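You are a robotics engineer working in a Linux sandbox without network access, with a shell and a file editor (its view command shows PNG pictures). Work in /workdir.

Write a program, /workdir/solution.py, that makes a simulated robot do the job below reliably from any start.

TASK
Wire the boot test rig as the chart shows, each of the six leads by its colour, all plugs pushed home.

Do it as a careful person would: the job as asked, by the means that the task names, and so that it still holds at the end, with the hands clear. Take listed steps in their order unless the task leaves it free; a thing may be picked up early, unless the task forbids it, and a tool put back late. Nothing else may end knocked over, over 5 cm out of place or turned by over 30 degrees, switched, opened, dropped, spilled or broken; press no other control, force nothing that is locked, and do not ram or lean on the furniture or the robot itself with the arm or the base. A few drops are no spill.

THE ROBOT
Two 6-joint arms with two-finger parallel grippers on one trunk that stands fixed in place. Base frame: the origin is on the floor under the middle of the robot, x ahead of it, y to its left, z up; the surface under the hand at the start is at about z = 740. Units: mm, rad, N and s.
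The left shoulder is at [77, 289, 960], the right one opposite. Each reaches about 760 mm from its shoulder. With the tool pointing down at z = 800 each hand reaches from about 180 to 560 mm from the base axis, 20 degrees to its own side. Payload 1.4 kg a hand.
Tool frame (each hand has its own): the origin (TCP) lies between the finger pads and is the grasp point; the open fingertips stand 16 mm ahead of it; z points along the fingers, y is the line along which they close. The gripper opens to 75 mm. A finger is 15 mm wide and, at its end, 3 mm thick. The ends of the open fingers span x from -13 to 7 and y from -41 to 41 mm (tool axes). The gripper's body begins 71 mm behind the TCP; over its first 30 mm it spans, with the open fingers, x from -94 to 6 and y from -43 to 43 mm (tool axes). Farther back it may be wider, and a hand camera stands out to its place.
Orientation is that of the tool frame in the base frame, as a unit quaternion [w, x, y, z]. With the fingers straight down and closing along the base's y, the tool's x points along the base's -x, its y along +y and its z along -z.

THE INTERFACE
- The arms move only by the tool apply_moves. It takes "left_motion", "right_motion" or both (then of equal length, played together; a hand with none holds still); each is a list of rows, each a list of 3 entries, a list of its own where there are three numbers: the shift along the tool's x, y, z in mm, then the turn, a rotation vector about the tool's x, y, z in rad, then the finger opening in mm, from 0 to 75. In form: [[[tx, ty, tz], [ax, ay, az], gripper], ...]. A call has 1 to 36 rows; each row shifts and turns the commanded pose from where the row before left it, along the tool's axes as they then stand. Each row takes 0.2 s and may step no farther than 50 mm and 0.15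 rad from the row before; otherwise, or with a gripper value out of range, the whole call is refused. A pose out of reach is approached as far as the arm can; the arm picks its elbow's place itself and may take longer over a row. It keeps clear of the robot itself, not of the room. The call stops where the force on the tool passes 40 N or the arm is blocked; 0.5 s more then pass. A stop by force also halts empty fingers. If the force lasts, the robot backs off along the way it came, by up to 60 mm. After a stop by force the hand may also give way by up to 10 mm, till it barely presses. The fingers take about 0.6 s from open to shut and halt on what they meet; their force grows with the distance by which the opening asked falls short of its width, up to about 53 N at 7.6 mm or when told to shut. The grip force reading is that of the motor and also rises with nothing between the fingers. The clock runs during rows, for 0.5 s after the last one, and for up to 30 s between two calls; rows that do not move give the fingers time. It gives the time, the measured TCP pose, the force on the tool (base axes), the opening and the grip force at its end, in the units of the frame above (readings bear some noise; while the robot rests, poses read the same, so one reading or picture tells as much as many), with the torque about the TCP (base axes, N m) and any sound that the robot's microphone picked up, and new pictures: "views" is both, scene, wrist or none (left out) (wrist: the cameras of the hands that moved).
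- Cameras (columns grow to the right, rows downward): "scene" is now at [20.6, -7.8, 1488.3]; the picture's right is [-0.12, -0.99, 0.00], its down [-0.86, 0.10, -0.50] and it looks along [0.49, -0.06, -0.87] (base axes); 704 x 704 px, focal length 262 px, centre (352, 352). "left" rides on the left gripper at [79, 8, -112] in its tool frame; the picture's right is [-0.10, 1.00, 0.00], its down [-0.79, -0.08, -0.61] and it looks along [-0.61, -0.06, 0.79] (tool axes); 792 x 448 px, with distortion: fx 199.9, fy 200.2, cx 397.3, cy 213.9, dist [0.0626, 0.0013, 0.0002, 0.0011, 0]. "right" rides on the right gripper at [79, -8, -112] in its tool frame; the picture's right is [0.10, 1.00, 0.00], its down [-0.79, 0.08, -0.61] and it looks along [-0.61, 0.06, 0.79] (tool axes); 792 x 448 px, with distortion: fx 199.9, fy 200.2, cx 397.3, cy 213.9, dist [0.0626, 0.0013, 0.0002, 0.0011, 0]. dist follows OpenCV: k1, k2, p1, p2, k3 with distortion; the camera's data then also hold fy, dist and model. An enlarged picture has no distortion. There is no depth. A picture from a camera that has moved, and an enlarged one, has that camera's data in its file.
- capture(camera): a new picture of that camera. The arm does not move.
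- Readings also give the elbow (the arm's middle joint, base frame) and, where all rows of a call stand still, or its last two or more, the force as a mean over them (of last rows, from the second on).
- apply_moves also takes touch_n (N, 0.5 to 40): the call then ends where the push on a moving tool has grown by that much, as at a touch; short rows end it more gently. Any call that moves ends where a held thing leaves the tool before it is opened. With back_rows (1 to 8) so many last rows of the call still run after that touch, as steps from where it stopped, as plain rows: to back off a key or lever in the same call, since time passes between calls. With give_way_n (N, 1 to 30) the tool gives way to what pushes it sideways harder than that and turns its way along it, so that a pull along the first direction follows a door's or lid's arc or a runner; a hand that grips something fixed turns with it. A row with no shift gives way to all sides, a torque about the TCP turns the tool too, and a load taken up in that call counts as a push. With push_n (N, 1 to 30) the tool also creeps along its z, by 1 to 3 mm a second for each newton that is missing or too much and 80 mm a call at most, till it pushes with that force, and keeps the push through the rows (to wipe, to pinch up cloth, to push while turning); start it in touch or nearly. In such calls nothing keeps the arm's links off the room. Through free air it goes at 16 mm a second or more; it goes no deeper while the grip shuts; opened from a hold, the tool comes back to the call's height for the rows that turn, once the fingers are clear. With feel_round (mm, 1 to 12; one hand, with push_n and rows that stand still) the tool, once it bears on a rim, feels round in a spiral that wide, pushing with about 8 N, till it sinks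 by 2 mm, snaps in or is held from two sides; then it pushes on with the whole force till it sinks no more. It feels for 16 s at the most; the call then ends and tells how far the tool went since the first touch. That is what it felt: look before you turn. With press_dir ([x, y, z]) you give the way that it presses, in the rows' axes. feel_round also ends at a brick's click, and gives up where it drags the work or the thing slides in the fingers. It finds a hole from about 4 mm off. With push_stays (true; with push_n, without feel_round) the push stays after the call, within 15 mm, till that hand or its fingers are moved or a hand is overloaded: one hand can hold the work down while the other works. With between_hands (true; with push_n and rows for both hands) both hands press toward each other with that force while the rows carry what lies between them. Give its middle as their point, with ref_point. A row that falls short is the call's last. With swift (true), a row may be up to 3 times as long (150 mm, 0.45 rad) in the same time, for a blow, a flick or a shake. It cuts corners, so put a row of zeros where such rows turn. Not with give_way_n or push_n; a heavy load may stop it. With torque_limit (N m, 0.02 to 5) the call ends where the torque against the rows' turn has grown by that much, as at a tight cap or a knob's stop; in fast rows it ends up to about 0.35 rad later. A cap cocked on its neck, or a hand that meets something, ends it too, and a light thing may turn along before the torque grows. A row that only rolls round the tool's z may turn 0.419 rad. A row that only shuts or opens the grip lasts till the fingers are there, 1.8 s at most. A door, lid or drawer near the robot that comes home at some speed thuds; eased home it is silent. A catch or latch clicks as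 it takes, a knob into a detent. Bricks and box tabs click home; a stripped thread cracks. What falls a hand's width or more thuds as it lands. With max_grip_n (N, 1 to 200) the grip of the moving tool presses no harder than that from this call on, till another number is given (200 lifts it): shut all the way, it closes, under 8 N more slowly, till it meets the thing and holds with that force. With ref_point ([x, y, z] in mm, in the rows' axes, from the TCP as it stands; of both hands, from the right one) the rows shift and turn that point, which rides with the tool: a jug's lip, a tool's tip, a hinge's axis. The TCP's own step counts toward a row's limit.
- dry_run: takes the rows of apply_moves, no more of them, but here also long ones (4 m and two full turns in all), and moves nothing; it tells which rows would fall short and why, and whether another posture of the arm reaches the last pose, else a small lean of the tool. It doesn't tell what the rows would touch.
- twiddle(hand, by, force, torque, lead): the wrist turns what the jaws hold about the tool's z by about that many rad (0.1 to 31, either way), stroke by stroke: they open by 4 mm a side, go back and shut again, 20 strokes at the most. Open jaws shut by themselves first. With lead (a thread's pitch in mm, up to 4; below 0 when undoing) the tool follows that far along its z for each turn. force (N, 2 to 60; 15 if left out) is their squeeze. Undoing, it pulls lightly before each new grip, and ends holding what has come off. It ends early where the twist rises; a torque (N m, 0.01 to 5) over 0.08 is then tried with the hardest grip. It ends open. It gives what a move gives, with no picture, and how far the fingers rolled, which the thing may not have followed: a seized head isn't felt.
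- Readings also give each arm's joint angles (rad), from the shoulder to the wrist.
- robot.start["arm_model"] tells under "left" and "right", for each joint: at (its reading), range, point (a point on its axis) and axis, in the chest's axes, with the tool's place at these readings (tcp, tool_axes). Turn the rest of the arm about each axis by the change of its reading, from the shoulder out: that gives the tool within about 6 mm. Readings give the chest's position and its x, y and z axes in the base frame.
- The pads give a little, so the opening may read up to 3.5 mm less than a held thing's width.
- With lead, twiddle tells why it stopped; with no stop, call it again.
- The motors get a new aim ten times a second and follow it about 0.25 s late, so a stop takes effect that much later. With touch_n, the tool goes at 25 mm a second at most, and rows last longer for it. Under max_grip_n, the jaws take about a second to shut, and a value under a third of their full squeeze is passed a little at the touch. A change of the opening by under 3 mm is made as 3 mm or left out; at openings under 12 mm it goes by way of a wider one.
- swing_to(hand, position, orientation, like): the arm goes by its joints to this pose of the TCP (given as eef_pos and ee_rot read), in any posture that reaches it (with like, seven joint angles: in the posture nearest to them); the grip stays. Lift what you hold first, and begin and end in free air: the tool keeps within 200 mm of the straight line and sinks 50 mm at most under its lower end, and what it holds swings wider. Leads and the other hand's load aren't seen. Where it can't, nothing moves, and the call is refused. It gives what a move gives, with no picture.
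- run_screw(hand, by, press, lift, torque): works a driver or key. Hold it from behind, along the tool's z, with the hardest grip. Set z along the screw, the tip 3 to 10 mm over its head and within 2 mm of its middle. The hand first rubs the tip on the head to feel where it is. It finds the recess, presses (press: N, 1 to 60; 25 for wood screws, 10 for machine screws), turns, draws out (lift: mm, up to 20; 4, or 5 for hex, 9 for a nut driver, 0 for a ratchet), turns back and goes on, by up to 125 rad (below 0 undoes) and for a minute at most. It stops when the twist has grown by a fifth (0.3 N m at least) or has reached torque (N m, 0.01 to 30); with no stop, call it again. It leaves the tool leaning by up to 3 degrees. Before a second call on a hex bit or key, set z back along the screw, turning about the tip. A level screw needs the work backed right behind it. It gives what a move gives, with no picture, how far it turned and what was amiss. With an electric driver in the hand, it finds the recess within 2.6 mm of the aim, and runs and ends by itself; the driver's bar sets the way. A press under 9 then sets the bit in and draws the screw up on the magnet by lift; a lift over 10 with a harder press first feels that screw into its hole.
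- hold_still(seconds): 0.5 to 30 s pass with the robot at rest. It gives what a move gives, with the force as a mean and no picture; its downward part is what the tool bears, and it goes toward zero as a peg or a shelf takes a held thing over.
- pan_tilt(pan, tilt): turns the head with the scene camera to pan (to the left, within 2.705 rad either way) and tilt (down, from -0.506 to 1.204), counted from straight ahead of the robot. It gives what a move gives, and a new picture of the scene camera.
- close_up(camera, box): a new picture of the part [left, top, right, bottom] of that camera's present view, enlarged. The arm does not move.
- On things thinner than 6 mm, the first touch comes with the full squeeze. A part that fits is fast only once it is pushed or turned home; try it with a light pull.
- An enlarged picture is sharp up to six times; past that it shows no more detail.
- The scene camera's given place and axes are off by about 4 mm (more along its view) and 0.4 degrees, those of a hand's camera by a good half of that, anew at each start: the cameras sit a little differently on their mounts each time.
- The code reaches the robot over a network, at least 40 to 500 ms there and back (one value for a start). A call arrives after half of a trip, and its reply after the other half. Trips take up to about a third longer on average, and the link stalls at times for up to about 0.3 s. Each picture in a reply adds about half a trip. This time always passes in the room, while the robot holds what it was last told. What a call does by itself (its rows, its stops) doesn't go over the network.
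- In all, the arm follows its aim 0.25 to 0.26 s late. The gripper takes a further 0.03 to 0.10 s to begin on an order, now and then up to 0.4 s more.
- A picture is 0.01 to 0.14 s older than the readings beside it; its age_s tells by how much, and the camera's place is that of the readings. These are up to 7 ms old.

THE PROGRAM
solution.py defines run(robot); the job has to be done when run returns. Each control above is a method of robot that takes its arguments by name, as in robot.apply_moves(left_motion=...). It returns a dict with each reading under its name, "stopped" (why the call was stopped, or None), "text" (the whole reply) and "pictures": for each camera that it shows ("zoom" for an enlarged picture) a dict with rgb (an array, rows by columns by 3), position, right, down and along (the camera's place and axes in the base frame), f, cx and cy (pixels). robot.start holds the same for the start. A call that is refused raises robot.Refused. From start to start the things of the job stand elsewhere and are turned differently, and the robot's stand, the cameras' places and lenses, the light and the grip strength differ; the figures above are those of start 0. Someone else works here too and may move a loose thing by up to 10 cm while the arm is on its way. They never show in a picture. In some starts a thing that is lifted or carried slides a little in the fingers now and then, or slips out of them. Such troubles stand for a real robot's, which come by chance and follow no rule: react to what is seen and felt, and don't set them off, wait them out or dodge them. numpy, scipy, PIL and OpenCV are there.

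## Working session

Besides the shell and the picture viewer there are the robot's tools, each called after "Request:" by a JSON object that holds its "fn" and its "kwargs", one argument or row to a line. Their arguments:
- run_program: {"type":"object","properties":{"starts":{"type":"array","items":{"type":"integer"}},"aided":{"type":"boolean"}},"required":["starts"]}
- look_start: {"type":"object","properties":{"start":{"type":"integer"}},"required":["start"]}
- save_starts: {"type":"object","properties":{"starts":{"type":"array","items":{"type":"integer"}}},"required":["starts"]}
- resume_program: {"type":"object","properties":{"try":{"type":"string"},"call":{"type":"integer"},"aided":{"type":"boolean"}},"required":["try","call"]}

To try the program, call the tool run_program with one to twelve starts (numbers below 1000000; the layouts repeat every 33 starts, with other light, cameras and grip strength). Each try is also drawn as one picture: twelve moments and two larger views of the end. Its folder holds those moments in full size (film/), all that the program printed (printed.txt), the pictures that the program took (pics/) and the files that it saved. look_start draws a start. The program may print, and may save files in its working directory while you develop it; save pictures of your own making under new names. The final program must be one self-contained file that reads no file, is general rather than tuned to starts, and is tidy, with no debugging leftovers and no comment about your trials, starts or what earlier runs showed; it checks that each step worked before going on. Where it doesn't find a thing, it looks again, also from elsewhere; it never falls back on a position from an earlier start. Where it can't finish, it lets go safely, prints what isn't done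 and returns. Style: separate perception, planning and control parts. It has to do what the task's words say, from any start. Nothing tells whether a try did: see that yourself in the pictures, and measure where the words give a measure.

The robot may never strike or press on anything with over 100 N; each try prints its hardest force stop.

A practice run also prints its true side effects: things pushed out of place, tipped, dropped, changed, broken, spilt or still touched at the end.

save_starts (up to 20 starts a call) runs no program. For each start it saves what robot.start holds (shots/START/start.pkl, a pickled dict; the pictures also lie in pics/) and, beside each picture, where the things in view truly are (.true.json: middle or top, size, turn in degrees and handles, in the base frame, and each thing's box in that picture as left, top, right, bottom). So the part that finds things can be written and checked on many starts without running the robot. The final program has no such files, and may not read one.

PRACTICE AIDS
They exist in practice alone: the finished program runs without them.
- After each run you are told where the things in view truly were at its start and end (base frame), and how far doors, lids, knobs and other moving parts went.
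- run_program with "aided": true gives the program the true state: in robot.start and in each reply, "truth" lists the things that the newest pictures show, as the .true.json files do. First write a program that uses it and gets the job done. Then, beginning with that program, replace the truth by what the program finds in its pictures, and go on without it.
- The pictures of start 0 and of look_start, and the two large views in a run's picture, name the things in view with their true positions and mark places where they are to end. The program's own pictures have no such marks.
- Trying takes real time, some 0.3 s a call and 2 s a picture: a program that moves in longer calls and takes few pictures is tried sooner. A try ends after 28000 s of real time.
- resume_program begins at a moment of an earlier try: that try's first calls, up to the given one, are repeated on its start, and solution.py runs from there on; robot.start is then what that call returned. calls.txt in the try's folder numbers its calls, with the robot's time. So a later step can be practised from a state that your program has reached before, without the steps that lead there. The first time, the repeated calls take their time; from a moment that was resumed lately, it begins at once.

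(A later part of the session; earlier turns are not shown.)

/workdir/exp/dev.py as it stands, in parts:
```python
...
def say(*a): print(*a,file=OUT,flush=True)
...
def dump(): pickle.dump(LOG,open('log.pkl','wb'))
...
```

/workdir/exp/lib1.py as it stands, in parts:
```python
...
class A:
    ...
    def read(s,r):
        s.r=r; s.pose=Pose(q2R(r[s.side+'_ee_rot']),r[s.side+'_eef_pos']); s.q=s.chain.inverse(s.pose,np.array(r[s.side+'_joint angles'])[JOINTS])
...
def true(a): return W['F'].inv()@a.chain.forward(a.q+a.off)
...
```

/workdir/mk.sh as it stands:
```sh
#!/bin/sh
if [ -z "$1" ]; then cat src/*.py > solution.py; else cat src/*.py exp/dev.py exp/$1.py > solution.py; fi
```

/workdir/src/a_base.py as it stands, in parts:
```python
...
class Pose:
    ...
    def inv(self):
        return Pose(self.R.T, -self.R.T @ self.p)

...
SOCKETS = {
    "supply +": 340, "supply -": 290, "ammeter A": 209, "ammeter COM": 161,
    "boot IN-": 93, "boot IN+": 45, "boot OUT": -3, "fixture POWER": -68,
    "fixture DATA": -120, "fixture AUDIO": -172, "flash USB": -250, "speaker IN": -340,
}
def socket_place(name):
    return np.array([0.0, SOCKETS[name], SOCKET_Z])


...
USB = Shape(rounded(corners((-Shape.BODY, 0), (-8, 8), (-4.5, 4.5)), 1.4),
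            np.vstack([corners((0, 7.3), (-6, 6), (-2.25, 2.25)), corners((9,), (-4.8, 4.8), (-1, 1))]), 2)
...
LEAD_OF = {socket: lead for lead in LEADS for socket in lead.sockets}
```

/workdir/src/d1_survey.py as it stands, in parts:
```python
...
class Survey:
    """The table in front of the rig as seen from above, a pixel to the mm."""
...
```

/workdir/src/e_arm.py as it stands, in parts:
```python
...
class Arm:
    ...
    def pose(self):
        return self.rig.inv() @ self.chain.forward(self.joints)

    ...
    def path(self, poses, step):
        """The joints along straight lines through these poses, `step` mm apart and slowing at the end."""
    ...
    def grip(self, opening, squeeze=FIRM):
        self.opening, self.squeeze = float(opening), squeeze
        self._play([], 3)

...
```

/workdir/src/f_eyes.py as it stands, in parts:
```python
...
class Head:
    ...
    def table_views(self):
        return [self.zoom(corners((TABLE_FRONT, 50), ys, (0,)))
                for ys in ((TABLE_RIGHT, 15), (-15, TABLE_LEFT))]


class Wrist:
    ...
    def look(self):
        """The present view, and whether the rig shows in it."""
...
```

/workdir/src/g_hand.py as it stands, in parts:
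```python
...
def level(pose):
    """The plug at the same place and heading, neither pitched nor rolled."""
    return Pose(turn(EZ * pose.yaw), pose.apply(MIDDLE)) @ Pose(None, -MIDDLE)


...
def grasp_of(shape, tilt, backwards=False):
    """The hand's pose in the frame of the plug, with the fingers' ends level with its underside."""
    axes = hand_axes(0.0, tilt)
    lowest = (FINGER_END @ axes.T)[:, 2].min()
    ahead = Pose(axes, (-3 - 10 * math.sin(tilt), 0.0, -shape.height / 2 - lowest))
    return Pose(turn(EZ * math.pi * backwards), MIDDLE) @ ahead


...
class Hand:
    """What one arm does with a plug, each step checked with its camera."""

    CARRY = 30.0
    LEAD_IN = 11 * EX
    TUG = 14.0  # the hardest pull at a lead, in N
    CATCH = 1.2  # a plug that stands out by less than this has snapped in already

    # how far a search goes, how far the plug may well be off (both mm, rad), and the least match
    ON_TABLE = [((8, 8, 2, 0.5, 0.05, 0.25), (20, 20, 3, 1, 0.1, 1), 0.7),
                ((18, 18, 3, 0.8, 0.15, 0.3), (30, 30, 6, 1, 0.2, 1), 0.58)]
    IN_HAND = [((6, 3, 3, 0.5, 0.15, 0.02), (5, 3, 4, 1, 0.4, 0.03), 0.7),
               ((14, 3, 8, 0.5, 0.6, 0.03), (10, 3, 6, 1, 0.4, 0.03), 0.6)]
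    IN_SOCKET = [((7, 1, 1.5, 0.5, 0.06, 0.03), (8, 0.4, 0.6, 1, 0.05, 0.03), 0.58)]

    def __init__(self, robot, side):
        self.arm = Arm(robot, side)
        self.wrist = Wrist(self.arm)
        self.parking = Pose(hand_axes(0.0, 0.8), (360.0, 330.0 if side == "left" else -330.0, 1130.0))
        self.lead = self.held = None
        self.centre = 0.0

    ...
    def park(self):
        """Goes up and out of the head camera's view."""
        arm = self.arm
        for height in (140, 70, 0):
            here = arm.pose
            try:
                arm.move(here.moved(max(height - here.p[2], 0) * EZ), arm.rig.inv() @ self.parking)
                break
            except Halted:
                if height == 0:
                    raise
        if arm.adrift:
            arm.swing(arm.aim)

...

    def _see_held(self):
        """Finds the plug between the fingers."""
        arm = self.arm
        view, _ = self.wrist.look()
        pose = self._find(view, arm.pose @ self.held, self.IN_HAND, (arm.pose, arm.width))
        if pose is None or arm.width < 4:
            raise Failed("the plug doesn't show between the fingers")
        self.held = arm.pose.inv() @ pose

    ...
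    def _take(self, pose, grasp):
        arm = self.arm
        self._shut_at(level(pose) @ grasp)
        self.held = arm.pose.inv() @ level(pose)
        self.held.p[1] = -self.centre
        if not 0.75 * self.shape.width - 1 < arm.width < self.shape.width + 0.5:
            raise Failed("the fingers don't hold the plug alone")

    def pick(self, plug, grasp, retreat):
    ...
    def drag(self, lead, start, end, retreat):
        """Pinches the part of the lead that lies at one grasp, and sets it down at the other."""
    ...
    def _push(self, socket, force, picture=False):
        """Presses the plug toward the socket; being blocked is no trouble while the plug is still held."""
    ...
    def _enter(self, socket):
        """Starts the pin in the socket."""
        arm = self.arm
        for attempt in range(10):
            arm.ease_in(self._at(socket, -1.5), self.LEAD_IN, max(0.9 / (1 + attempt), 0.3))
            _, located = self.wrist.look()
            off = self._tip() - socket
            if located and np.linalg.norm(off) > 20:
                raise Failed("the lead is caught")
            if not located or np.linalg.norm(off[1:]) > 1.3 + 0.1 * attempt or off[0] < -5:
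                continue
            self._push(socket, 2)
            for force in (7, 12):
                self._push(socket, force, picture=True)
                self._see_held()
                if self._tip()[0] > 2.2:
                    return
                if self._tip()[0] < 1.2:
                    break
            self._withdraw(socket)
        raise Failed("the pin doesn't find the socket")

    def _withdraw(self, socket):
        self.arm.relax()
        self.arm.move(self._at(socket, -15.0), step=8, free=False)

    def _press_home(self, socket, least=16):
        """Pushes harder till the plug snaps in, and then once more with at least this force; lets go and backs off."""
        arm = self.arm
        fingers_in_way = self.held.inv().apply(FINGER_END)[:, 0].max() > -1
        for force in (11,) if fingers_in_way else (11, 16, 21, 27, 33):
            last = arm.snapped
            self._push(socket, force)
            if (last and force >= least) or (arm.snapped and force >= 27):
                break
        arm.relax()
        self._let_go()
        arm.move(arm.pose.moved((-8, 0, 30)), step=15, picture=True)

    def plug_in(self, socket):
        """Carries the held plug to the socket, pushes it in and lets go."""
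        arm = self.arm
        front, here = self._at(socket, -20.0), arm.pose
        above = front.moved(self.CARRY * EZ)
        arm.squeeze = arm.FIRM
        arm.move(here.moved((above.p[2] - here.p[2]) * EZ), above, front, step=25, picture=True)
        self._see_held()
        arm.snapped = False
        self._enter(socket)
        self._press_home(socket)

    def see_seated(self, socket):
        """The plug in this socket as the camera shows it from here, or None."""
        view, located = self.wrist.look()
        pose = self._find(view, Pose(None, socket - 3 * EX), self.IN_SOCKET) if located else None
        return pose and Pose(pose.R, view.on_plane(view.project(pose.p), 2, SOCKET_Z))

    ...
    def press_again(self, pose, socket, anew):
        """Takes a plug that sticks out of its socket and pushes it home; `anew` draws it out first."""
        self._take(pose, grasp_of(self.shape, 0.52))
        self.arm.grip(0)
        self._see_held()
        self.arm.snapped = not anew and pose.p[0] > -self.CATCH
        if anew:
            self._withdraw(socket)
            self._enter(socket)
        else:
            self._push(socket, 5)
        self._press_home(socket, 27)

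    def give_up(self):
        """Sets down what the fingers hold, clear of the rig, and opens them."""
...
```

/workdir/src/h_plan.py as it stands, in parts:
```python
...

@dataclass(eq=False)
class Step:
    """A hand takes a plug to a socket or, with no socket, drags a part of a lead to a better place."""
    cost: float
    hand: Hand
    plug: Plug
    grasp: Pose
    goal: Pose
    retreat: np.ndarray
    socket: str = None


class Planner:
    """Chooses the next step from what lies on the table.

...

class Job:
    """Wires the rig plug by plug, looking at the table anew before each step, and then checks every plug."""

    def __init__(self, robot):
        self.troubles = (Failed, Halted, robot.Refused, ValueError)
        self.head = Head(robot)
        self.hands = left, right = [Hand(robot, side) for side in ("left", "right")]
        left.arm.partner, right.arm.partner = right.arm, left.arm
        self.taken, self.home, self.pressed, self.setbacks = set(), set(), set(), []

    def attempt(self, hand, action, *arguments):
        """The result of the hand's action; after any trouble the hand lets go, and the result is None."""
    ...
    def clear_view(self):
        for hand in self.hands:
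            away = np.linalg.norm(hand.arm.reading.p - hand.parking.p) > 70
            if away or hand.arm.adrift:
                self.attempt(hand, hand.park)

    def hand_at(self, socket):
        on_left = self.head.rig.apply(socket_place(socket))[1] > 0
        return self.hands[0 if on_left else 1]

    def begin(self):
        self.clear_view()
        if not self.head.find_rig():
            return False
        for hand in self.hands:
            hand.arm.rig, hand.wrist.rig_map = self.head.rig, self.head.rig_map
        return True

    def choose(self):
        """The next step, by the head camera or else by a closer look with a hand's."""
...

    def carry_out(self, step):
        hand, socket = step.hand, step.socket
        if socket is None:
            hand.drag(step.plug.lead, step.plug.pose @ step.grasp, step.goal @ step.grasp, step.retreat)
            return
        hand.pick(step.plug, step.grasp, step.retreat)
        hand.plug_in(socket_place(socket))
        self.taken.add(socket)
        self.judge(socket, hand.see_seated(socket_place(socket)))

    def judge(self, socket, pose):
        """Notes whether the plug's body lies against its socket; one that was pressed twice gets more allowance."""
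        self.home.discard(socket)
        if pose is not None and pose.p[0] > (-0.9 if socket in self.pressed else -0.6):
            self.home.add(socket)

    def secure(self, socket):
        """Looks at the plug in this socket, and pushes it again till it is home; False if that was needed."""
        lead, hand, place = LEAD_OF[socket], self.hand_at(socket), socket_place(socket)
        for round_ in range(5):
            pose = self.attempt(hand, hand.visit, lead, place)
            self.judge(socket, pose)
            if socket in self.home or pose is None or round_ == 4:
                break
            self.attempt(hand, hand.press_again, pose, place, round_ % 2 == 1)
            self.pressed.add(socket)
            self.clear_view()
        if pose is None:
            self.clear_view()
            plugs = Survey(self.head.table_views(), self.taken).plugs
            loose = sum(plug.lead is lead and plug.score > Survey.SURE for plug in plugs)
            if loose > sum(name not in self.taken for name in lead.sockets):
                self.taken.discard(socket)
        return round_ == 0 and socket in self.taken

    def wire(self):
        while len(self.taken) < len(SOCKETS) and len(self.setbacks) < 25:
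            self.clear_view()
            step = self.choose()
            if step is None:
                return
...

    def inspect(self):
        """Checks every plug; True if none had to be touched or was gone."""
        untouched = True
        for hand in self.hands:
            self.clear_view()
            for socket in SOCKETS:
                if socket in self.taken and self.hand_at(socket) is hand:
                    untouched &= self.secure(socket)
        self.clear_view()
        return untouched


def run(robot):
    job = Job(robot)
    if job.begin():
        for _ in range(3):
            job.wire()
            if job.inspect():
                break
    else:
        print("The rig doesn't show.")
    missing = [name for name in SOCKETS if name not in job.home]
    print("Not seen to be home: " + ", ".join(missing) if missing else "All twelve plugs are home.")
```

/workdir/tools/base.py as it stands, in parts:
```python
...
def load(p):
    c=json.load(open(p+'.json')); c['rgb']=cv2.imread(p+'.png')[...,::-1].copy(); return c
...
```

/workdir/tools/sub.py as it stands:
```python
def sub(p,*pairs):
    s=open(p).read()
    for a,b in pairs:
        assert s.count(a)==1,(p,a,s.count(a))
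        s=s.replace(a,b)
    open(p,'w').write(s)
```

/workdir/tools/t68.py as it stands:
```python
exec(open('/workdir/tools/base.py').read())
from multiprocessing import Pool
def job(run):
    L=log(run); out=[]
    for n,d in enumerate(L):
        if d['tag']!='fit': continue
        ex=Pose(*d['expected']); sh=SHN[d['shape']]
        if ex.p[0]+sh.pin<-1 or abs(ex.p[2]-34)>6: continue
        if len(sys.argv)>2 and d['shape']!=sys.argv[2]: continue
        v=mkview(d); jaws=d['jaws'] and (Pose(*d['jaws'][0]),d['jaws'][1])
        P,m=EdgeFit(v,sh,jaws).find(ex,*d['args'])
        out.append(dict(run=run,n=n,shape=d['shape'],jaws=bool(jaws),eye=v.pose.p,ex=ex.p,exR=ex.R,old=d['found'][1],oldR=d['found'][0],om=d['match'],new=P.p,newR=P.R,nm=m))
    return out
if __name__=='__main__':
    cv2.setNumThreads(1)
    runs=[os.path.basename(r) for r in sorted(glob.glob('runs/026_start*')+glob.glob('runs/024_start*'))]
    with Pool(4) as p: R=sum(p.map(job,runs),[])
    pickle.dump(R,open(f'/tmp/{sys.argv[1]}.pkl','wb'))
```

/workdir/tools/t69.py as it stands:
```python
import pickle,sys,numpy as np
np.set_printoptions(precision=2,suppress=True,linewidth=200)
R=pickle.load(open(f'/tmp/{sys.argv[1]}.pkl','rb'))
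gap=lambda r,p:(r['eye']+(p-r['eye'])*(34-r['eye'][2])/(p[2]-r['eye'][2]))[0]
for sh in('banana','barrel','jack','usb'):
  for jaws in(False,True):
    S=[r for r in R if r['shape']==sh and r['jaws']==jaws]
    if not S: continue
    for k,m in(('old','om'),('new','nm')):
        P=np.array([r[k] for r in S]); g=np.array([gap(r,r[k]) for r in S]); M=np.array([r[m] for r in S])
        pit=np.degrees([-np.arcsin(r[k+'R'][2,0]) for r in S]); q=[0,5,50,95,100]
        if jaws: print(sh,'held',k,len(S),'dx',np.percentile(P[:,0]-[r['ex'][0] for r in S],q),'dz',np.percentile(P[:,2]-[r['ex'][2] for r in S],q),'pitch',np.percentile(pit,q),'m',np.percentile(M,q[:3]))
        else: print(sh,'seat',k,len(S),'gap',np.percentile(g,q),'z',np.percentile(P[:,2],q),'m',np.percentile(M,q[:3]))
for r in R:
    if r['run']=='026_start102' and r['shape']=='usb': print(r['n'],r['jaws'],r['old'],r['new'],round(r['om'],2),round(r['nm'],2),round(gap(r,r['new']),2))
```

View /workdir/view/m.png

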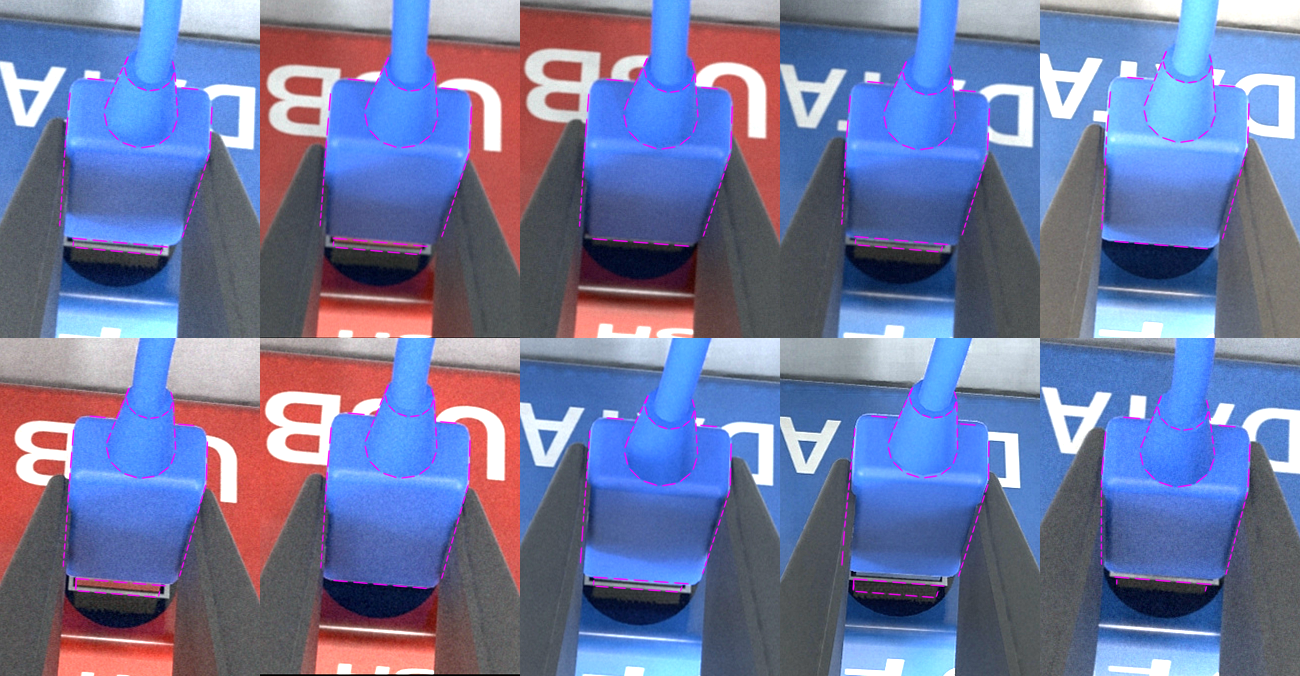

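```bash
cd /workdir && sed -e 's/P,m=EdgeFit(v,sh,jaws).find(ex,\*d\[.args.\])/P,m=EdgeFit(v,sh,jaws).find(ex,*ARGS)/' -e 's/if len(sys.argv)>2 and d\[.shape.\]!=sys.argv\[2\]: continue/if d["jaws"] is None or d["args"][0][0]>10: continue/' -e 's/^def job/ARGS=eval(sys.argv[2])\ndef job/' tools/t68.py > tools/t71.py && export OMP_NUM_THREADS=1 OPENBLAS_NUM_THREADS=1 && python3 tools/t71.py a "((6,2,1,0.1,0.1,0.02),(2,2,0.15,0.05,0.02,0.03))" && python3 tools/t69.py a; python3 tools/t71.py b "((6,2,0.5,0.05,0.05,0.02),(1,2,0.08,0.03,0.01,0.03))" && python3 tools/t69.py b
```

```text
banana held old 130 dx [-1.07 -0.7  -0.14  0.13  1.4 ] dz [-1.07 -0.03  0.11  0.34  0.54] pitch [-1.04 -0.84 -0.4   0.17  0.9 ] m [0.76 0.85 0.92]
banana held new 130 dx [-1.54 -0.28  0.    0.17  1.29] dz [-0.21 -0.02  0.04  0.11  0.16] pitch [-1.03 -0.86 -0.44  0.17  0.71] m [0.62 0.83 0.92]
barrel held old 49 dx [-0.81 -0.49 -0.21  0.22  0.41] dz [-1.84 -1.09 -0.19  0.36  1.21] pitch [-3.14 -0.33  0.96  3.81  4.46] m [0.74 0.76 0.85]
barrel held new 49 dx [-2.36 -1.01 -0.13  0.16  0.86] dz [-1.01 -0.93 -0.13  0.21  0.6 ] pitch [-2.34 -0.49  0.69  3.69  4.31] m [0.42 0.56 0.83]
jack held old 45 dx [-0.8  -0.6  -0.08  0.12  0.19] dz [-0.28 -0.05  0.11  0.5   0.89] pitch [-1.11 -0.89 -0.31  0.46  0.75] m [0.79 0.85 0.89]
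jack held new 45 dx [-0.84 -0.02  0.07  0.29  0.97] dz [-0.14 -0.02  0.04  0.13  0.24] pitch [-1.12 -0.95 -0.33  0.4   0.77] m [0.81 0.83 0.89]
usb held old 72 dx [-3.64 -2.08 -0.3   1.18  2.73] dz [-0.82 -0.49  0.16  1.02  2.04] pitch [-1.67 -0.96  0.44  3.66  5.78] m [0.71 0.75 0.86]
usb held new 72 dx [-1.51 -0.3   0.09  1.07  2.23] dz [-0.72 -0.49  0.04  0.27  0.64] pitch [-2.12 -0.55  0.37  2.32  3.28] m [0.58 0.69 0.88]
190 True [  -6.33 -250.25   36.89] [  -5.07 -250.16   34.73] 0.71 0.58 -3.67
196 True [  -4.65 -250.05   35.17] [  -1.73 -249.71   34.09] 0.83 0.72 -1.54
213 True [  -2.55 -119.72   34.78] [  -3.87 -119.78   34.32] 0.76 0.87 -3.24
banana held old 130 dx [-1.07 -0.7  -0.14  0.13  1.4 ] dz [-1.07 -0.03  0.11  0.34  0.54] pitch [-1.04 -0.84 -0.4   0.17  0.9 ] m [0.76 0.85 0.92]
banana held new 130 dx [-1.45 -0.17  0.03  0.21  0.95] dz [-0.09 -0.02  0.02  0.08  0.12] pitch [-1.08 -0.89 -0.45  0.14  0.36] m [0.52 0.83 0.91]
barrel held old 49 dx [-0.81 -0.49 -0.21  0.22  0.41] dz [-1.84 -1.09 -0.19  0.36  1.21] pitch [-3.14 -0.33  0.96  3.81  4.46] m [0.74 0.76 0.85]
barrel held new 49 dx [-1.37 -1.12 -0.01  1.26  1.5 ] dz [-0.44 -0.38 -0.09  0.11  0.21] pitch [-0.8  -0.21  0.43  1.73  2.12] m [0.43 0.49 0.8 ]
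jack held old 45 dx [-0.8  -0.6  -0.08  0.12  0.19] dz [-0.28 -0.05  0.11  0.5   0.89] pitch [-1.11 -0.89 -0.31  0.46  0.75] m [0.79 0.85 0.89]
jack held new 45 dx [-0.87 -0.01  0.06  0.29  1.08] dz [-0.12 -0.01  0.03  0.1   0.17] pitch [-1.12 -0.9  -0.31  0.4   0.73] m [0.81 0.83 0.89]
usb held old 72 dx [-3.64 -2.08 -0.3   1.18  2.73] dz [-0.82 -0.49  0.16  1.02  2.04] pitch [-1.67 -0.96  0.44  3.66  5.78] m [0.71 0.75 0.86]
usb held new 72 dx [-1.59 -0.29  0.15  1.23  2.2 ] dz [-0.4  -0.27  0.01  0.21  0.27] pitch [-1.   -0.46  0.38  1.47  1.74] m [0.59 0.62 0.86]
190 True [  -6.33 -250.25   36.89] [  -5.28 -250.12   34.86] 0.71 0.59 -3.63
196 True [  -4.65 -250.05   35.17] [  -1.63 -249.96   34.16] 0.83 0.61 -1.31
213 True [  -2.55 -119.72   34.78] [  -3.14 -119.62   34.98] 0.76 0.66 -1.2
```

```bash
cd /workdir && export OMP_NUM_THREADS=1 OPENBLAS_NUM_THREADS=1 && python3 tools/t71.py c "((6,3,3,0.3,0.15,0.02),(0.7,3,0.3,0.1,0.1,0.03))" && python3 tools/t69.py c; python3 tools/t71.py d "((6,3,3,0.3,0.15,0.02),(0.35,3,0.3,0.1,0.1,0.03))" && python3 tools/t69.py d
```

```text
banana held old 130 dx [-1.07 -0.7  -0.14  0.13  1.4 ] dz [-1.07 -0.03  0.11  0.34  0.54] pitch [-1.04 -0.84 -0.4   0.17  0.9 ] m [0.76 0.85 0.92]
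banana held new 130 dx [-0.64 -0.32 -0.04  0.1   0.65] dz [-0.72 -0.02  0.06  0.19  0.27] pitch [-1.03 -0.85 -0.43  0.16  0.85] m [0.77 0.85 0.92]
barrel held old 49 dx [-0.81 -0.49 -0.21  0.22  0.41] dz [-1.84 -1.09 -0.19  0.36  1.21] pitch [-3.14 -0.33  0.96  3.81  4.46] m [0.74 0.76 0.85]
barrel held new 49 dx [-1.11 -0.75 -0.15  0.03  0.52] dz [-1.39 -1.04 -0.25  0.26  1.09] pitch [-3.2  -0.41  0.94  3.8   4.45] m [0.74 0.76 0.85]
jack held old 45 dx [-0.8  -0.6  -0.08  0.12  0.19] dz [-0.28 -0.05  0.11  0.5   0.89] pitch [-1.11 -0.89 -0.31  0.46  0.75] m [0.79 0.85 0.89]
jack held new 45 dx [-0.44 -0.08  0.02  0.12  0.33] dz [-0.15 -0.02  0.06  0.2   0.48] pitch [-1.12 -0.95 -0.3   0.41  0.78] m [0.81 0.83 0.89]
usb held old 72 dx [-3.64 -2.08 -0.3   1.18  2.73] dz [-0.82 -0.49  0.16  1.02  2.04] pitch [-1.67 -0.96  0.44  3.66  5.78] m [0.71 0.75 0.86]
usb held new 72 dx [-0.9  -0.26  0.    0.68  1.57] dz [-0.63 -0.54  0.07  0.4   1.31] pitch [-3.   -0.79  0.39  2.89  3.86] m [0.64 0.73 0.87]
190 True [  -6.33 -250.25   36.89] [  -5.56 -249.91   34.37] 0.71 0.76 -4.86
196 True [  -4.65 -250.05   35.17] [  -1.62 -249.67   34.03] 0.83 0.8 -1.57
213 True [  -2.55 -119.72   34.78] [  -4.2  -119.9    34.44] 0.76 0.9 -3.35
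banana held old 130 dx [-1.07 -0.7  -0.14  0.13  1.4 ] dz [-1.07 -0.03  0.11  0.34  0.54] pitch [-1.04 -0.84 -0.4   0.17  0.9 ] m [0.76 0.85 0.92]
banana held new 130 dx [-0.33 -0.17 -0.02  0.05  0.33] dz [-0.83 -0.04  0.05  0.16  0.38] pitch [-1.04 -0.87 -0.44  0.14  0.93] m [0.77 0.85 0.92]
barrel held old 49 dx [-0.81 -0.49 -0.21  0.22  0.41] dz [-1.84 -1.09 -0.19  0.36  1.21] pitch [-3.14 -0.33  0.96  3.81  4.46] m [0.74 0.76 0.85]
barrel held new 49 dx [-0.56 -0.4  -0.08  0.01  0.27] dz [-1.61 -1.07 -0.28  0.24  1.19] pitch [-3.12 -0.42  0.92  3.79  4.44] m [0.75 0.76 0.85]
jack held old 45 dx [-0.8  -0.6  -0.08  0.12  0.19] dz [-0.28 -0.05  0.11  0.5   0.89] pitch [-1.11 -0.89 -0.31  0.46  0.75] m [0.79 0.85 0.89]
jack held new 45 dx [-0.22 -0.04  0.01  0.07  0.16] dz [-0.23 -0.02  0.07  0.21  0.54] pitch [-1.12 -0.93 -0.3   0.4   0.79] m [0.81 0.83 0.89]
usb held old 72 dx [-3.64 -2.08 -0.3   1.18  2.73] dz [-0.82 -0.49  0.16  1.02  2.04] pitch [-1.67 -0.96  0.44  3.66  5.78] m [0.71 0.75 0.86]
usb held new 72 dx [-0.46 -0.13  0.    0.25  0.83] dz [-0.68 -0.56  0.07  0.48  0.9 ] pitch [-1.17 -0.47  0.37  2.87  3.68] m [0.62 0.72 0.87]
190 True [  -6.33 -250.25   36.89] [  -5.47 -249.92   34.45] 0.71 0.69 -4.62
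196 True [  -4.65 -250.05   35.17] [  -1.21 -249.96   33.85] 0.83 0.71 -1.52
213 True [  -2.55 -119.72   34.78] [  -4.38 -119.79   34.52] 0.76 0.87 -3.36
```

```bash
cd /workdir && cat exp/r39.py; cat > /tmp/ed.py <<'E'
import sys; sys.path.insert(0,'tools')
from sub import sub
sub('src/g_hand.py',
('''    CATCH = 1.2  # a plug that stands out by less than this has snapped in already
''',''),
('''    IN_SOCKET = [''','''    ENTERING = [((6, 3, 3, 0.3, 0.15, 0.02), (0.8, 3, 0.3, 0.1, 0.1, 0.03), 0.7), IN_HAND[1]]
    IN_SOCKET = ['''),
('def _see_held(self):','def _see_held(self, searches=IN_HAND):'),
('arm.pose @ self.held, self.IN_HAND, (','arm.pose @ self.held, searches, ('),
('''                self._push(socket, force, picture=True)
                self._see_held()''','''                self._push(socket, force, picture=True)
                self._see_held(self.ENTERING)'''),
('''step=8, free=False)

    def _press_home''','''step=8, picture=True, free=False)
        self._see_held()

    def _press_home'''),
('''        self._take(pose, grasp_of(self.shape, 0.52))
        self.arm.grip(0)
        self._see_held()
        self.arm.snapped = not anew and pose.p[0] > -self.CATCH
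''','''        arm = self.arm
        self._take(pose, grasp_of(self.shape, 0.52))
        arm.grip(0)
        self.wrist.look()
        self.held = arm.pose.inv() @ level(pose)
        arm.snapped = False
'''))
sub('src/h_plan.py',
('''self.taken, self.home, self.pressed, self.setbacks = set(), set(), set(), []''','''self.taken, self.home, self.reseated, self.setbacks = set(), set(), set(), []'''),
('''one that was pressed twice gets more allowance.''','''one that was seated anew gets more allowance.'''),
('''if socket in self.pressed else''','''if socket in self.reseated else'''),
('''            self.attempt(hand, hand.press_again, pose, place, round_ % 2 == 1)
            self.pressed.add(socket)
''','''            self.attempt(hand, hand.press_again, pose, place, round_ == 2)
            if round_ == 3:
                self.reseated.add(socket)
'''))
E
python3 /tmp/ed.py; tail -3 runs/026_start102/calls.txt; python3 -c "
import json;print(json.load(open('shots/0/pics/000_scene.true.json'))['things'][:3])"
```

```text
def run(robot):
    r=robot.start
    def show(r):
        say(r['time_s'],r['left_eef_pos'],r['left_ee_rot'],'F',r['left_wrist_force'],'T',r['left_torque'],r['left_joint angles'],r['stopped'])
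    show(r)
    r=robot.hold_still(seconds=0.5); show(r)
    w,x,y,z=r['left_ee_rot']; R=Rotation.from_quat([x,y,z,w]).as_matrix()
    robot.capture(camera='scene'); robot.close_up(camera='scene',box=[120,330,330,540]); robot.capture(camera='left')
    for k in range(6):
        r=robot.apply_moves(left_motion=[[(R.T@[0,0,5.]).tolist(),[0,0,0],28]]+[[[0,0,0],[0,0,0],28]]*3); show(r)
    robot.capture(camera='left')
    for k in range(8):
        r=robot.apply_moves(left_motion=[[(R.T@[0,0,-5.]).tolist(),[0,0,0],28]]+[[[0,0,0],[0,0,0],28]]*3); show(r)
    robot.capture(camera='left')
422 941.3 s apply_moves
423 942.2 s close_up
424 946.7 s apply_moves
[{'name': 'red lead', 'centre': [319.0, 253.0, 744.0], 'corners': [[289.0, 213.0, 743.0], [394.0, 251.0, 746.0], [372.0, 305.0, 746.0], [268.0, 262.0, 745.0]], 'top_z': 746.0, 'box': [235, 377, 267, 417]}, {'name': 'red plug', 'centre': [395.0, 315.0, 746.0], 'size': [14.0, 12.0, 54.0], 'yaw': -68.0, 'tilt': 90, 'foot_top_z': [740.0, 752.0], 'box': [230, 371, 237, 385]}, {'name': 'red plug', 'centre': [417.0, 259.0, 746.0], 'size': [14.0, 12.0, 54.0], 'yaw': -70.0, 'tilt': 90, 'foot_top_z': [740.0, 752.0]}]
```

```bash
cd /workdir && ls shots | tr '\n' ' '; cat >> exp/dev.py <<'E'
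_enlarge=enlarge
def enlarge(robot,*A):
    class Spy:
        def close_up(self,**K):
            r=robot.close_up(**K); h=[l for l in r['text'].splitlines() if 'heard' in l]
            if h: say('    !! zoom',h)
            return r
    return _enlarge(Spy(),*A)
E
cat > exp/r102.py <<'E'
def run(robot):
    s=robot.start; say(sorted(s.keys()))
    if 'arm_model' not in s: s['arm_model']=pickle.load(open('/workdir/shots/3/start.pkl','rb'))['arm_model']
    s['pictures']={k:robot.capture(camera=k)['pictures'][k] for k in('left','right')}
    job=Job(robot)
    for h in job.hands: h.arm.adrift=True
    def show():
        r=robot.capture(camera='scene'); say([(t['name'],t['centre'],t.get('yaw'),t.get('tilt')) for t in r.get('truth',[]) if t['name']=='blue plug'])
        say(r['text'][:300])
    try:
        job.begin(); job.taken=set(SOCKETS); show()
        job.secure('flash USB'); job.clear_view(); show()
    finally: dump()
E
./mk.sh r102
```

```text
0 1 10 11 12 13 14 15 16 17 18 19 2 20 21 22 23 24 25 26 27 28 29 3 30 31 32 4 5 6 7 8 9 
```

Request:
{"fn": "resume_program", "kwargs": {
  "try": "runs/026_start102",
  "call": 424,
  "aided": true
}}

```text
start 102: the program ran to its end; ended at 1012 s after 37 calls; force stops 0; side effects: none; picture: runs/027_start102/film.png
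truly, at the start (base frame, mm): red lead middle [341.0, 342.0, 742.0]; red plug middle [427.0, 385.0, 746.0], turned -78.0 degrees; red plug middle [439.0, 326.0, 746.0], turned -78.0 degrees; black lead middle [272.0, 261.0, 742.0]; black plug middle [360.0, 307.0, 746.0], turned -80.0 degrees; black plug middle [370.0, 248.0, 746.0], turned -80.0 degrees; yellow lead middle [286.0, 128.0, 742.0]; yellow plug middle [377.0, 164.0, 746.0], turned -86.0 degrees; yellow plug middle [381.0, 104.0, 746.0], turned -86.0 degrees; white lead middle [280.0, -22.0, 742.0]; white plug middle [367.0, 16.0, 746.0], turned -85.0 degrees; white plug middle [373.0, -44.0, 746.0], turned -85.0 degrees; blue lead middle [226.0, -132.0, 742.0]; blue plug middle [308.0, -83.0, 744.0], turned -77.0 degrees; blue plug middle [321.0, -142.0, 744.0], turned -77.0 degrees; green lead middle [323.0, -274.0, 742.0]
truly, at the end (base frame, mm): red lead middle [394.0, 343.0, 760.0]; red plug middle [482.0, 405.0, 774.0], turned -90.0 degrees; red plug middle [482.0, 274.0, 774.0], turned -90.0 degrees; black lead middle [404.0, 256.0, 762.0]; black plug middle [482.0, 355.0, 774.0], turned -90.0 degrees; black plug middle [482.0, 158.0, 774.0], turned -90.0 degrees; yellow lead middle [393.0, 168.0, 757.0]; yellow plug middle [482.0, 226.0, 774.0], turned -90.0 degrees; yellow plug middle [482.0, 110.0, 774.0], turned -90.0 degrees; white lead middle [390.0, 31.0, 759.0]; white plug middle [479.0, 62.0, 774.0], turned -90.0 degrees; white plug middle [479.0, -3.0, 774.0], turned -91.0 degrees; blue lead middle [393.0, -121.0, 762.0]; blue plug middle [478.0, -55.0, 775.0], turned -90.0 degrees; blue plug middle [478.0, -186.0, 774.0], turned -89.0 degrees; green lead middle [399.0, -190.0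, 759.0]
```

```bash
cd /workdir && cut -c1-230 runs/027_start102/trace.txt | grep -v '!! left'
```

```text
['arm_model', 'chest axes', 'chest position', 'head pan, tilt', 'left_ee_rot', 'left_eef_pos', 'left_elbow', 'left_finger_force', 'left_joint angles', 'left_mean force', 'left_torque', 'left_width', 'left_wrist_force', 'pictures',
[('blue plug', [478.0, -55.0, 775.0], -90.0, 87), ('blue plug', [477.0, -185.0, 774.0], -91.0, 90)]
taken
    look#1 t=963.1 ok=True p=[ -50.83 -251.07  129.13] corr=[-0.75 -0.98 -0.05] [-0.54  0.91  0.97] w=30.6
    look#2 t=967.0 ok=True p=[ -21.02 -250.92   77.57] corr=[-0.04  0.45 -0.4 ] [-0.    0.16 -0.03] w=30.6
    fit#3 usb m=0.83 p=[  -2.   -249.99   34.87] d=[1.   0.01 0.87] [-1.09 -1.58 -0.99]
== press_again (array([   0., -250.,   34.]), False)
      mv [-0.33  0.3  -0.22] [0.8, -1.2, 2.0] lead [  5.09  21.83  13.91 -16.69   9.68   7.32]
      mv [-0.63  0.34 -0.49] [-0.3, -0.1, 1.4] lead [  4.78  23.03   9.37 -11.21  10.02 -10.85]
    shut [-1.31  0.7  -3.34] 15.6 [-1.8, 0.2, 1.8]
    look#4 t=977.3 ok=True p=[ -23.86 -249.36   42.24] corr=[ 0.08 -0.19  0.59] [-0.04  0.19  0.01] w=15.0
    push 5 tip=[   8.91 -249.86   34.05] rot=[-0.19  0.05  0.39] f=[-7.2, -0.1, 2.0]
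    push 11 tip=[  10.5  -249.93   34.99] rot=[-0.01 -0.26  0.34] f=[-13.6, -0.8, -0.4]
    push 16 tip=[  12.03 -250.24   35.52] rot=[ 0.08 -0.48  0.38] f=[-16.3, -1.0, -0.1]
    push 21 tip=[  13.18 -250.46   36.1 ] rot=[-0.01 -0.77  0.23] f=[-20.8, -0.8, -1.1]
    !! right 987.4 ['heard: snap'] stopped in row 5 (right hand): the arm was blocked (hand on something outside); the commanded pose is now the measured one
    push 27 tip=[  11.98 -251.46   35.53] rot=[ 0.16 -0.57  0.05] f=[0.0, 2.0, -0.3]
    look#5 t=1005.6 ok=True p=[ -22.42 -251.1    76.36] corr=[ 0.03 -0.21 -0.66] [ 0.04 -0.17 -0.01] w=30.3
    fit#6 usb m=0.94 p=[  -1.28 -250.21   34.55] d=[ 1.72 -0.21  0.55] [ 0.16 -0.49  1.15]
[('blue plug', [478.0, -55.0, 775.0], -90.0, 87), ('blue plug', [478.0, -186.0, 774.0], -89.0, 90)]
taken
```

```bash
cd /workdir && awk '$2>203 && $2<215' runs/026_start104/calls.txt; echo; awk '$2>252 && $2<265' runs/026_start103/calls.txt; cat > exp/r104.py <<'E'
SOCK='flash USB'
def run(robot):
    s=robot.start
    s['pictures']={k:robot.capture(camera=k)['pictures'][k] for k in('left','right')}
    job=Job(robot)
    for h in job.hands: h.arm.adrift=True
    try:
        job.begin(); job.taken={SOCK}
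        lead, hand, place = LEAD_OF[SOCK], job.hand_at(SOCK), socket_place(SOCK)
        for anew in (False,False,True):
            pose=job.attempt(hand,hand.visit,lead,place); say('GAP',pose.p)
            job.attempt(hand,hand.press_again,pose,place,anew); job.clear_view()
        pose=job.attempt(hand,hand.visit,lead,place); say('GAP',pose.p); job.clear_view()
    finally: dump()
E
./mk.sh r104
```

```text
106 204.3 s apply_moves
107 206.4 s apply_moves
108 207.1 s close_up
109 209.2 s apply_moves
110 210.0 s swing_to
111 213.8 s apply_moves
112 214.6 s swing_to
113 214.7 s close_up
114 214.9 s close_up

125 252.5 s apply_moves
126 254.7 s apply_moves
127 255.5 s close_up
128 257.6 s apply_moves
129 258.4 s swing_to
130 263.0 s apply_moves
131 263.9 s swing_to
132 264.0 s close_up
133 264.3 s close_up
```

Request:
{"fn": "resume_program", "kwargs": {
  "try": "runs/026_start104",
  "call": 112
}}

```text
start 104: the program ran to its end; ended at 351 s after 82 calls; force stops 0; side effects: none; picture: runs/028_start104/film.png
truly, at the start (base frame, mm): red lead middle [348.0, 369.0, 742.0]; red plug middle [442.0, 394.0, 746.0], turned -93.0 degrees; red plug middle [439.0, 334.0, 746.0], turned -93.0 degrees; black lead middle [329.0, 215.0, 742.0]; black plug middle [416.0, 263.0, 746.0], turned -79.0 degrees; black plug middle [427.0, 204.0, 746.0], turned -79.0 degrees; yellow lead middle [374.0, 69.0, 742.0]; yellow plug middle [465.0, 104.0, 746.0], turned -86.0 degrees; yellow plug middle [469.0, 44.0, 746.0], turned -86.0 degrees; white lead middle [322.0, -41.0, 742.0]; white plug middle [411.0, -6.0, 746.0], turned -87.0 degrees; white plug middle [414.0, -66.0, 746.0], turned -87.0 degrees; blue lead middle [375.0, -149.0, 742.0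]; blue plug middle [469.0, -163.0, 744.0], turned -117.0 degrees; blue plug middle [442.0, -217.0, 744.0], turned -117.0 degrees; green lead middle [330.0, -297.0, 742.0]
truly, at the end (base frame, mm): red lead middle [348.0, 369.0, 742.0]; red plug middle [442.0, 394.0, 746.0], turned -93.0 degrees; red plug middle [439.0, 334.0, 746.0], turned -93.0 degrees; black lead middle [329.0, 215.0, 742.0]; black plug middle [416.0, 263.0, 746.0], turned -79.0 degrees; black plug middle [427.0, 204.0, 746.0], turned -79.0 degrees; yellow lead middle [443.0, 118.0, 758.0]; yellow plug middle [532.0, 176.0, 774.0], turned -90.0 degrees; yellow plug middle [532.0, 60.0, 774.0], turned -90.0 degrees; white lead middle [322.0, -41.0, 742.0]; white plug middle [411.0, -6.0, 746.0], turned -87.0 degrees; white plug middle [414.0, -66.0, 746.0], turned -87.0 degrees; blue lead middle [444.0, -170.0, 759.0]; blue plug middle [528.0, -105.0, 774.0], turned -90.0 degrees; blue plug middle [528.0, -235.0, 774.0], turned -90.0 degrees; green lead middle [330.0, -297.0, 742.0]
```

```bash
cd /workdir && cut -c1-200 runs/028_start104/trace.txt | grep -v '!! left'
```

```text
    look#1 t=226.6 ok=True p=[ -50.65 -243.58  120.53] corr=[ 0.65  6.39 -6.5 ] [-0.03  3.13  0.23] w=30.1
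    look#2 t=230.5 ok=True p=[ -22.68 -249.95   76.84] corr=[0.21 0.32 1.13] [-0.06  0.06  0.11] w=30.1
    fit#3 usb m=0.96 p=[  -0.53 -250.03   34.38] d=[ 2.47 -0.03  0.38] [ 0.87 -0.31  0.02]
GAP [   0.01 -250.     34.  ]
== press_again (array([   0., -250.,   34.]), False)
      mv [-0.68 -0.81 -1.6 ] [0.6, -0.2, 1.4] lead [-3.8  20.02  9.27 -9.33 -6.96 13.95]
      mv [-0.83  0.07 -1.08] [0.2, -0.3, 1.1] lead [  6.29  21.18   9.49 -10.74  12.11   6.04]
    shut [-1.25  1.24 -3.65] 15.4 [0.4, 0.3, 1.4]
    look#4 t=239.3 ok=True p=[ -23.04 -249.13   42.88] corr=[ 0.17 -0.36  1.23] [0.01 0.05 0.  ] w=15.0
    push 5 tip=[   9.66 -250.57   34.08] rot=[ 0.05 -0.09  0.02] f=[-8.2, 0.1, 2.4]
    push 11 tip=[  10.98 -250.75   35.51] rot=[ 0.   -0.41  0.07] f=[-12.9, -0.1, -0.1]
    push 16 tip=[  12.37 -251.37   36.46] rot=[ 0.02 -0.73  0.09] f=[-18.6, 0.4, -0.1]
    push 21 tip=[  13.89 -251.71   37.44] rot=[-0.1  -0.95  0.07] f=[-20.8, -0.2, -1.2]
    !! right 247.7 [] stopped in row 4 (right hand): the arm was blocked; the commanded pose is now the measured one
    push 27 tip=[  10.07 -252.     35.17] rot=[ 0.09 -0.48  0.13] f=[-1.0, 0.9, -2.4]
    !! right 250.1 [] stopped in row 9 (right hand): the arm was blocked; the commanded pose is now the measured one
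    push 33 tip=[  10.49 -252.19   36.09] rot=[ 0.32 -1.57  0.19] f=[-0.1, 0.2, -4.1]
    look#5 t=266.0 ok=True p=[ -22.86 -248.62   74.98] corr=[ 0.1  -0.18 -1.  ] [-0.03 -0.08 -0.08] w=30.1
    fit#6 usb m=0.92 p=[  -0.59 -250.1    34.47] d=[ 2.41 -0.1   0.47] [ 0.89 -0.97 -0.01]
GAP [   0.1  -250.07   34.  ]
== press_again (array([   0., -250.,   34.]), False)
      mv [-0.42 -1.11 -0.3 ] [1.4, 0.3, 2.0] lead [ -4.93  23.44   5.75  -6.47 -12.2   -6.15]
      mv [-1.13 -0.61 -0.2 ] [0.0, 0.0, 1.0] lead [  5.85  22.09  11.39 -16.77  -9.32  12.21]
    shut [-0.88  1.26 -2.67] 15.0 [0.6, -0.1, 2.1]
    look#7 t=274.4 ok=True p=[ -22.83 -249.04   43.4 ] corr=[-0.09 -0.37  1.04] [-0.07  0.13 -0.01] w=15.0
    push 5 tip=[   9.77 -251.38   34.33] rot=[ 0.04 -0.03  0.01] f=[-8.3, -0.3, 0.1]
    push 11 tip=[  11.16 -251.77   35.31] rot=[-0.16 -0.34  0.16] f=[-12.2, -0.6, 0.5]
    push 16 tip=[  12.46 -252.27   36.27] rot=[-0.14 -0.67  0.18] f=[-15.9, 0.3, 0.1]
    push 21 tip=[  13.84 -252.32   36.99] rot=[-0.11 -0.99  0.06] f=[-21.3, -0.8, -0.3]
    !! right 282.7 [] stopped in row 4 (right hand): the arm was blocked; the commanded pose is now the measured one
    push 27 tip=[  10.03 -252.57   34.88] rot=[ 0.1  -0.31  0.01] f=[-0.5, 1.5, -1.6]
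    !! right 285.0 [] stopped in row 9 (right hand): the arm was blocked; the commanded pose is now the measured one
    push 33 tip=[  11.61 -252.89   36.78] rot=[ 0.22 -1.61  0.05] f=[2.1, 1.2, -3.5]
    look#8 t=301.1 ok=True p=[ -21.26 -248.07   75.21] corr=[ 0.09  0.74 -1.38] [ 0.04 -0.18 -0.06] w=30.1
    fit#9 usb m=0.90 p=[  -0.94 -250.11   34.4 ] d=[ 2.06 -0.11  0.4 ] [ 0.73 -1.81  0.03]
GAP [  -0.36 -250.08   34.  ]
== press_again (array([   0., -250.,   34.]), True)
      mv [-0.49 -0.99 -0.33] [-0.1, 0.5, 2.3] lead [ -5.97  18.91  15.34 -17.38   7.24  -7.89]
      mv [-0.91 -0.64  0.12] [0.2, 1.5, 1.6] lead [ -5.33  19.3   18.34 -23.95 -11.77   7.56]
    shut [-0.3   0.59 -1.41] 15.0 [0.3, 1.1, 3.7]
    look#10 t=309.5 ok=True p=[ -22.32 -249.15   44.69] corr=[0.21 0.35 1.15] [-0.07  0.07  0.03] w=15.0
      mv [22.93  1.39 -0.5 ] [13.1, 1.6, -7.8] lead [  2.46 -53.39  26.97  84.75  -8.51  14.9 ]
    look#11 t=313.9 ok=True p=[ -23.52 -248.95   43.  ] corr=[-0.48 -1.28 -1.63] [-0.04  0.28  0.01] w=15.0
    fit#12 usb m=0.93 p=[  -0.78 -249.83   33.95] d=[-0.01  0.2   0.3 ] [ 0.54 -0.98 -0.04]
    look#14 t=317.1 ok=True p=[ -23.15 -248.86   44.62] corr=[0.39 0.31 0.92] [-0.08 -0.21  0.02] w=15.0
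      tip err [8.04 0.1  0.66] [-0.11 -2.29 -0.34]
    push 2 tip=[   7.47 -250.83   33.84] rot=[-0.31  0.35 -0.15] f=[-2.8, -0.2, -0.6]
    push 7 tip=[   8.72 -251.19   34.78] rot=[0.1  0.09 0.12] f=[-8.3, -0.3, -2.2]
    look#15 t=320.8 ok=True p=[ -22.77 -249.21   45.85] corr=[-0.74  1.24 -0.18] [0.23 0.17 0.09] w=15.0
      tip err [7.95 0.14 0.51] [0.33 0.26 0.21]
    fit#16 usb m=0.87 p=[  -1.14 -249.86   34.44] d=[-0.09  0.04 -0.11] [0.46 0.3  0.17]
    push 11 tip=[   8.96 -250.2    35.13] rot=[0.64 0.38 0.39] f=[-11.2, -0.1, -2.0]
    push 16 tip=[  10.34 -250.23   36.07] rot=[0.64 0.06 0.42] f=[-15.1, -0.3, -2.5]
    push 21 tip=[  11.59 -250.53   36.63] rot=[ 0.63 -0.16  0.43] f=[-19.3, -1.2, -3.0]
    !! right 327.6 [] stopped in row 5 (right hand): the arm was blocked; the commanded pose is now the measured one
    push 27 tip=[   9.98 -251.2    35.54] rot=[0.79 0.05 0.13] f=[1.8, 1.2, -0.5]
    !! right 329.9 [] stopped in row 9 (right hand): the arm was blocked; the commanded pose is now the measured one
    push 33 tip=[   9.97 -251.22   36.13] rot=[ 0.91 -1.04  0.18] f=[1.7, 1.4, -5.6]
    look#17 t=345.9 ok=True p=[ -21.35 -249.01   80.73] corr=[ 0.78 -0.93 -0.69] [-0.09 -0.19 -0.09] w=30.1
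    fit#18 usb m=0.93 p=[  -0.49 -250.1    34.37] d=[ 2.51 -0.1   0.37] [ 0.57 -0.27  0.02]
GAP [   0.04 -250.07   34.  ]
```

```bash
cd /workdir && cat > /tmp/ed.py <<'E'
import sys; sys.path.insert(0,'tools')
from sub import sub
sub('src/g_hand.py',
('''        """Pushes harder till the plug snaps in, and then once more with at least this force; lets go and backs off."""
''','''        """Pushes ever harder, once more after a snap and with at least this force; lets go and backs off."""
'''),
('''        """Carries the held plug to the socket, pushes it in and lets go."""
''','''        """Carries the held plug to the socket, pushes it in and lets go; True if it was heard to snap in."""
'''),
('''        self._press_home(socket)

''','''        self._press_home(socket)
        return arm.snapped

'''),
('''        """Takes a plug that sticks out of its socket and pushes it home; `anew` draws it out first."""
''','''        """Pushes the plug in a socket home; `anew` draws it out first. True if it was heard to snap in."""
'''),
('''        self._press_home(socket, 27)
''','''        self._press_home(socket, 27)
        return arm.snapped
'''))
s=open('src/h_plan.py').read()
i=s.index('    def carry_out(self, step):'); j=s.index('    def inspect(self):')
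s=s[:i]+'''    def carry_out(self, step):
        hand, socket = step.hand, step.socket
        if socket is None:
            hand.drag(step.plug.lead, step.plug.pose @ step.grasp, step.goal @ step.grasp, step.retreat)
            return
        hand.pick(step.plug, step.grasp, step.retreat)
        self.taken[socket] = Seat(snapped=hand.plug_in(socket_place(socket)))
        self.taken[socket].judge(hand.see_seated(socket_place(socket)))

    def secure(self, socket):
        """Looks at the plug in this socket, and pushes it again till it is home; False if that was needed."""
        lead, hand, place, seat = LEAD_OF[socket], self.hand_at(socket), socket_place(socket), self.taken[socket]
        before = seat.presses
        while True:
            pose = self.attempt(hand, hand.visit, lead, place)
            seat.judge(pose)
            if seat.home or pose is None or seat.presses == 8:
                break
            seat.presses += 1
            anew = seat.presses % 3 == 0
            snapped = self.attempt(hand, hand.press_again, pose, place, anew)
            seat.snapped = bool(snapped) or (seat.snapped and not anew)
            self.clear_view()
        if pose is None:
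            self.clear_view()
            plugs = Survey(self.head.table_views(), self.taken).plugs
            loose = sum(plug.lead is lead and plug.score > Survey.SURE for plug in plugs)
            if loose > sum(name not in self.taken for name in lead.sockets):
                del self.taken[socket]
        return seat.presses == before and socket in self.taken

    def wire(self):
        while len(self.taken) < len(SOCKETS) and len(self.setbacks) < 25:
            self.clear_view()
            step = self.choose()
            if step is None:
                return
            self.attempt(step.hand, self.carry_out, step)
            if step.socket in self.taken and not self.taken[step.socket].home:
                self.clear_view()
                self.secure(step.socket)
            if step.socket not in self.taken:
                self.setbacks.append(step)

'''+s[j:]
open('src/h_plan.py','w').write(s)
sub('src/h_plan.py',
('''self.taken, self.home, self.reseated, self.setbacks = set(), set(), set(), []''','''self.taken, self.setbacks = {}, []'''),
('''class Job:''','''@dataclass
class Seat:
    """What is known of the plug in a socket; `presses` counts the times it was taken again."""
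    snapped: bool
    presses: int = 0
    home: bool = False

    def judge(self, pose):
        """Home is against the socket after a snap or, since a snap may go unheard, after a second press."""
        flush = pose is not None and pose.p[0] > (-0.6 if self.snapped else -0.45)
        self.home = flush and (self.snapped or self.presses > 0)


class Job:'''),
('''if name not in job.home]''','''if name not in job.taken or not job.taken[name].home]'''))
E
python3 /tmp/ed.py; for s in 39 100 102; do grep -B7 FAILED runs/026_start$s/trace.txt | cut -c1-170 | grep -v ' mv '; done
```

```text
    shut [-2.42  4.59  3.05] 11.3 [-1.7, 1.2, 4.7]
    look#172 t=550.6 ok=True p=[-137.83  126.97   43.01] corr=[ 0.99 -1.19 -1.29] [ 0.13  0.31 -0.02] w=11.3
    fit#173 banana m=0.59 p=[-117.62  138.24   28.43] d=[ 0.05  2.93 -1.82] [10.36 -5.58  0.28]
    fit#174 banana m=0.45 p=[-113.08  136.74   28.81] d=[ 3.87  0.08 -1.39] [ 1.55 -1.2   0.59]
  FAILED Failed("the plug doesn't show between the fingers") 
    shut [ 0.5  -0.32  2.68] 12.9 [-1.4, -0.9, 4.9]
    look#38 t=137.0 ok=True p=[-129.18 -106.33   40.43] corr=[-0.89 -0.24 -0.65] [ 0.05  0.05 -0.03] w=12.9
    fit#39 barrel m=0.53 p=[-104.85 -103.14   24.23] d=[ 3.04 -0.66 -3.64] [-1.59 11.72  1.39]
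    fit#40 barrel m=0.30 p=[-107.57 -103.73   27.2 ] d=[ 0.25 -0.82 -0.69] [-3.33  1.84 -1.35]
  FAILED Failed("the plug doesn't show between the fingers") 
    fit#54 barrel m=0.90 p=[-104.5  -118.94    7.04] d=[-2.57 -0.62  0.97] [10.47 -0.32 -1.37]
    shut [1.31 1.68 0.51] 12.9 [-3.4, -2.1, 1.2]
    look#55 t=218.2 ok=True p=[-117.42 -100.45   42.9 ] corr=[-0.45 -0.02  0.22] [ 0.05  0.24 -0.02] w=12.9
    fit#56 barrel m=0.49 p=[-102.09 -121.52   29.32] d=[ 3.7  -2.34 -3.07] [0.53 6.71 1.56]
    fit#57 barrel m=0.26 p=[-106.53 -115.11   22.96] d=[-4.01 -1.45 -9.48] [ 1.68 33.03  1.88]
  FAILED Failed("the plug doesn't show between the fingers") 
```

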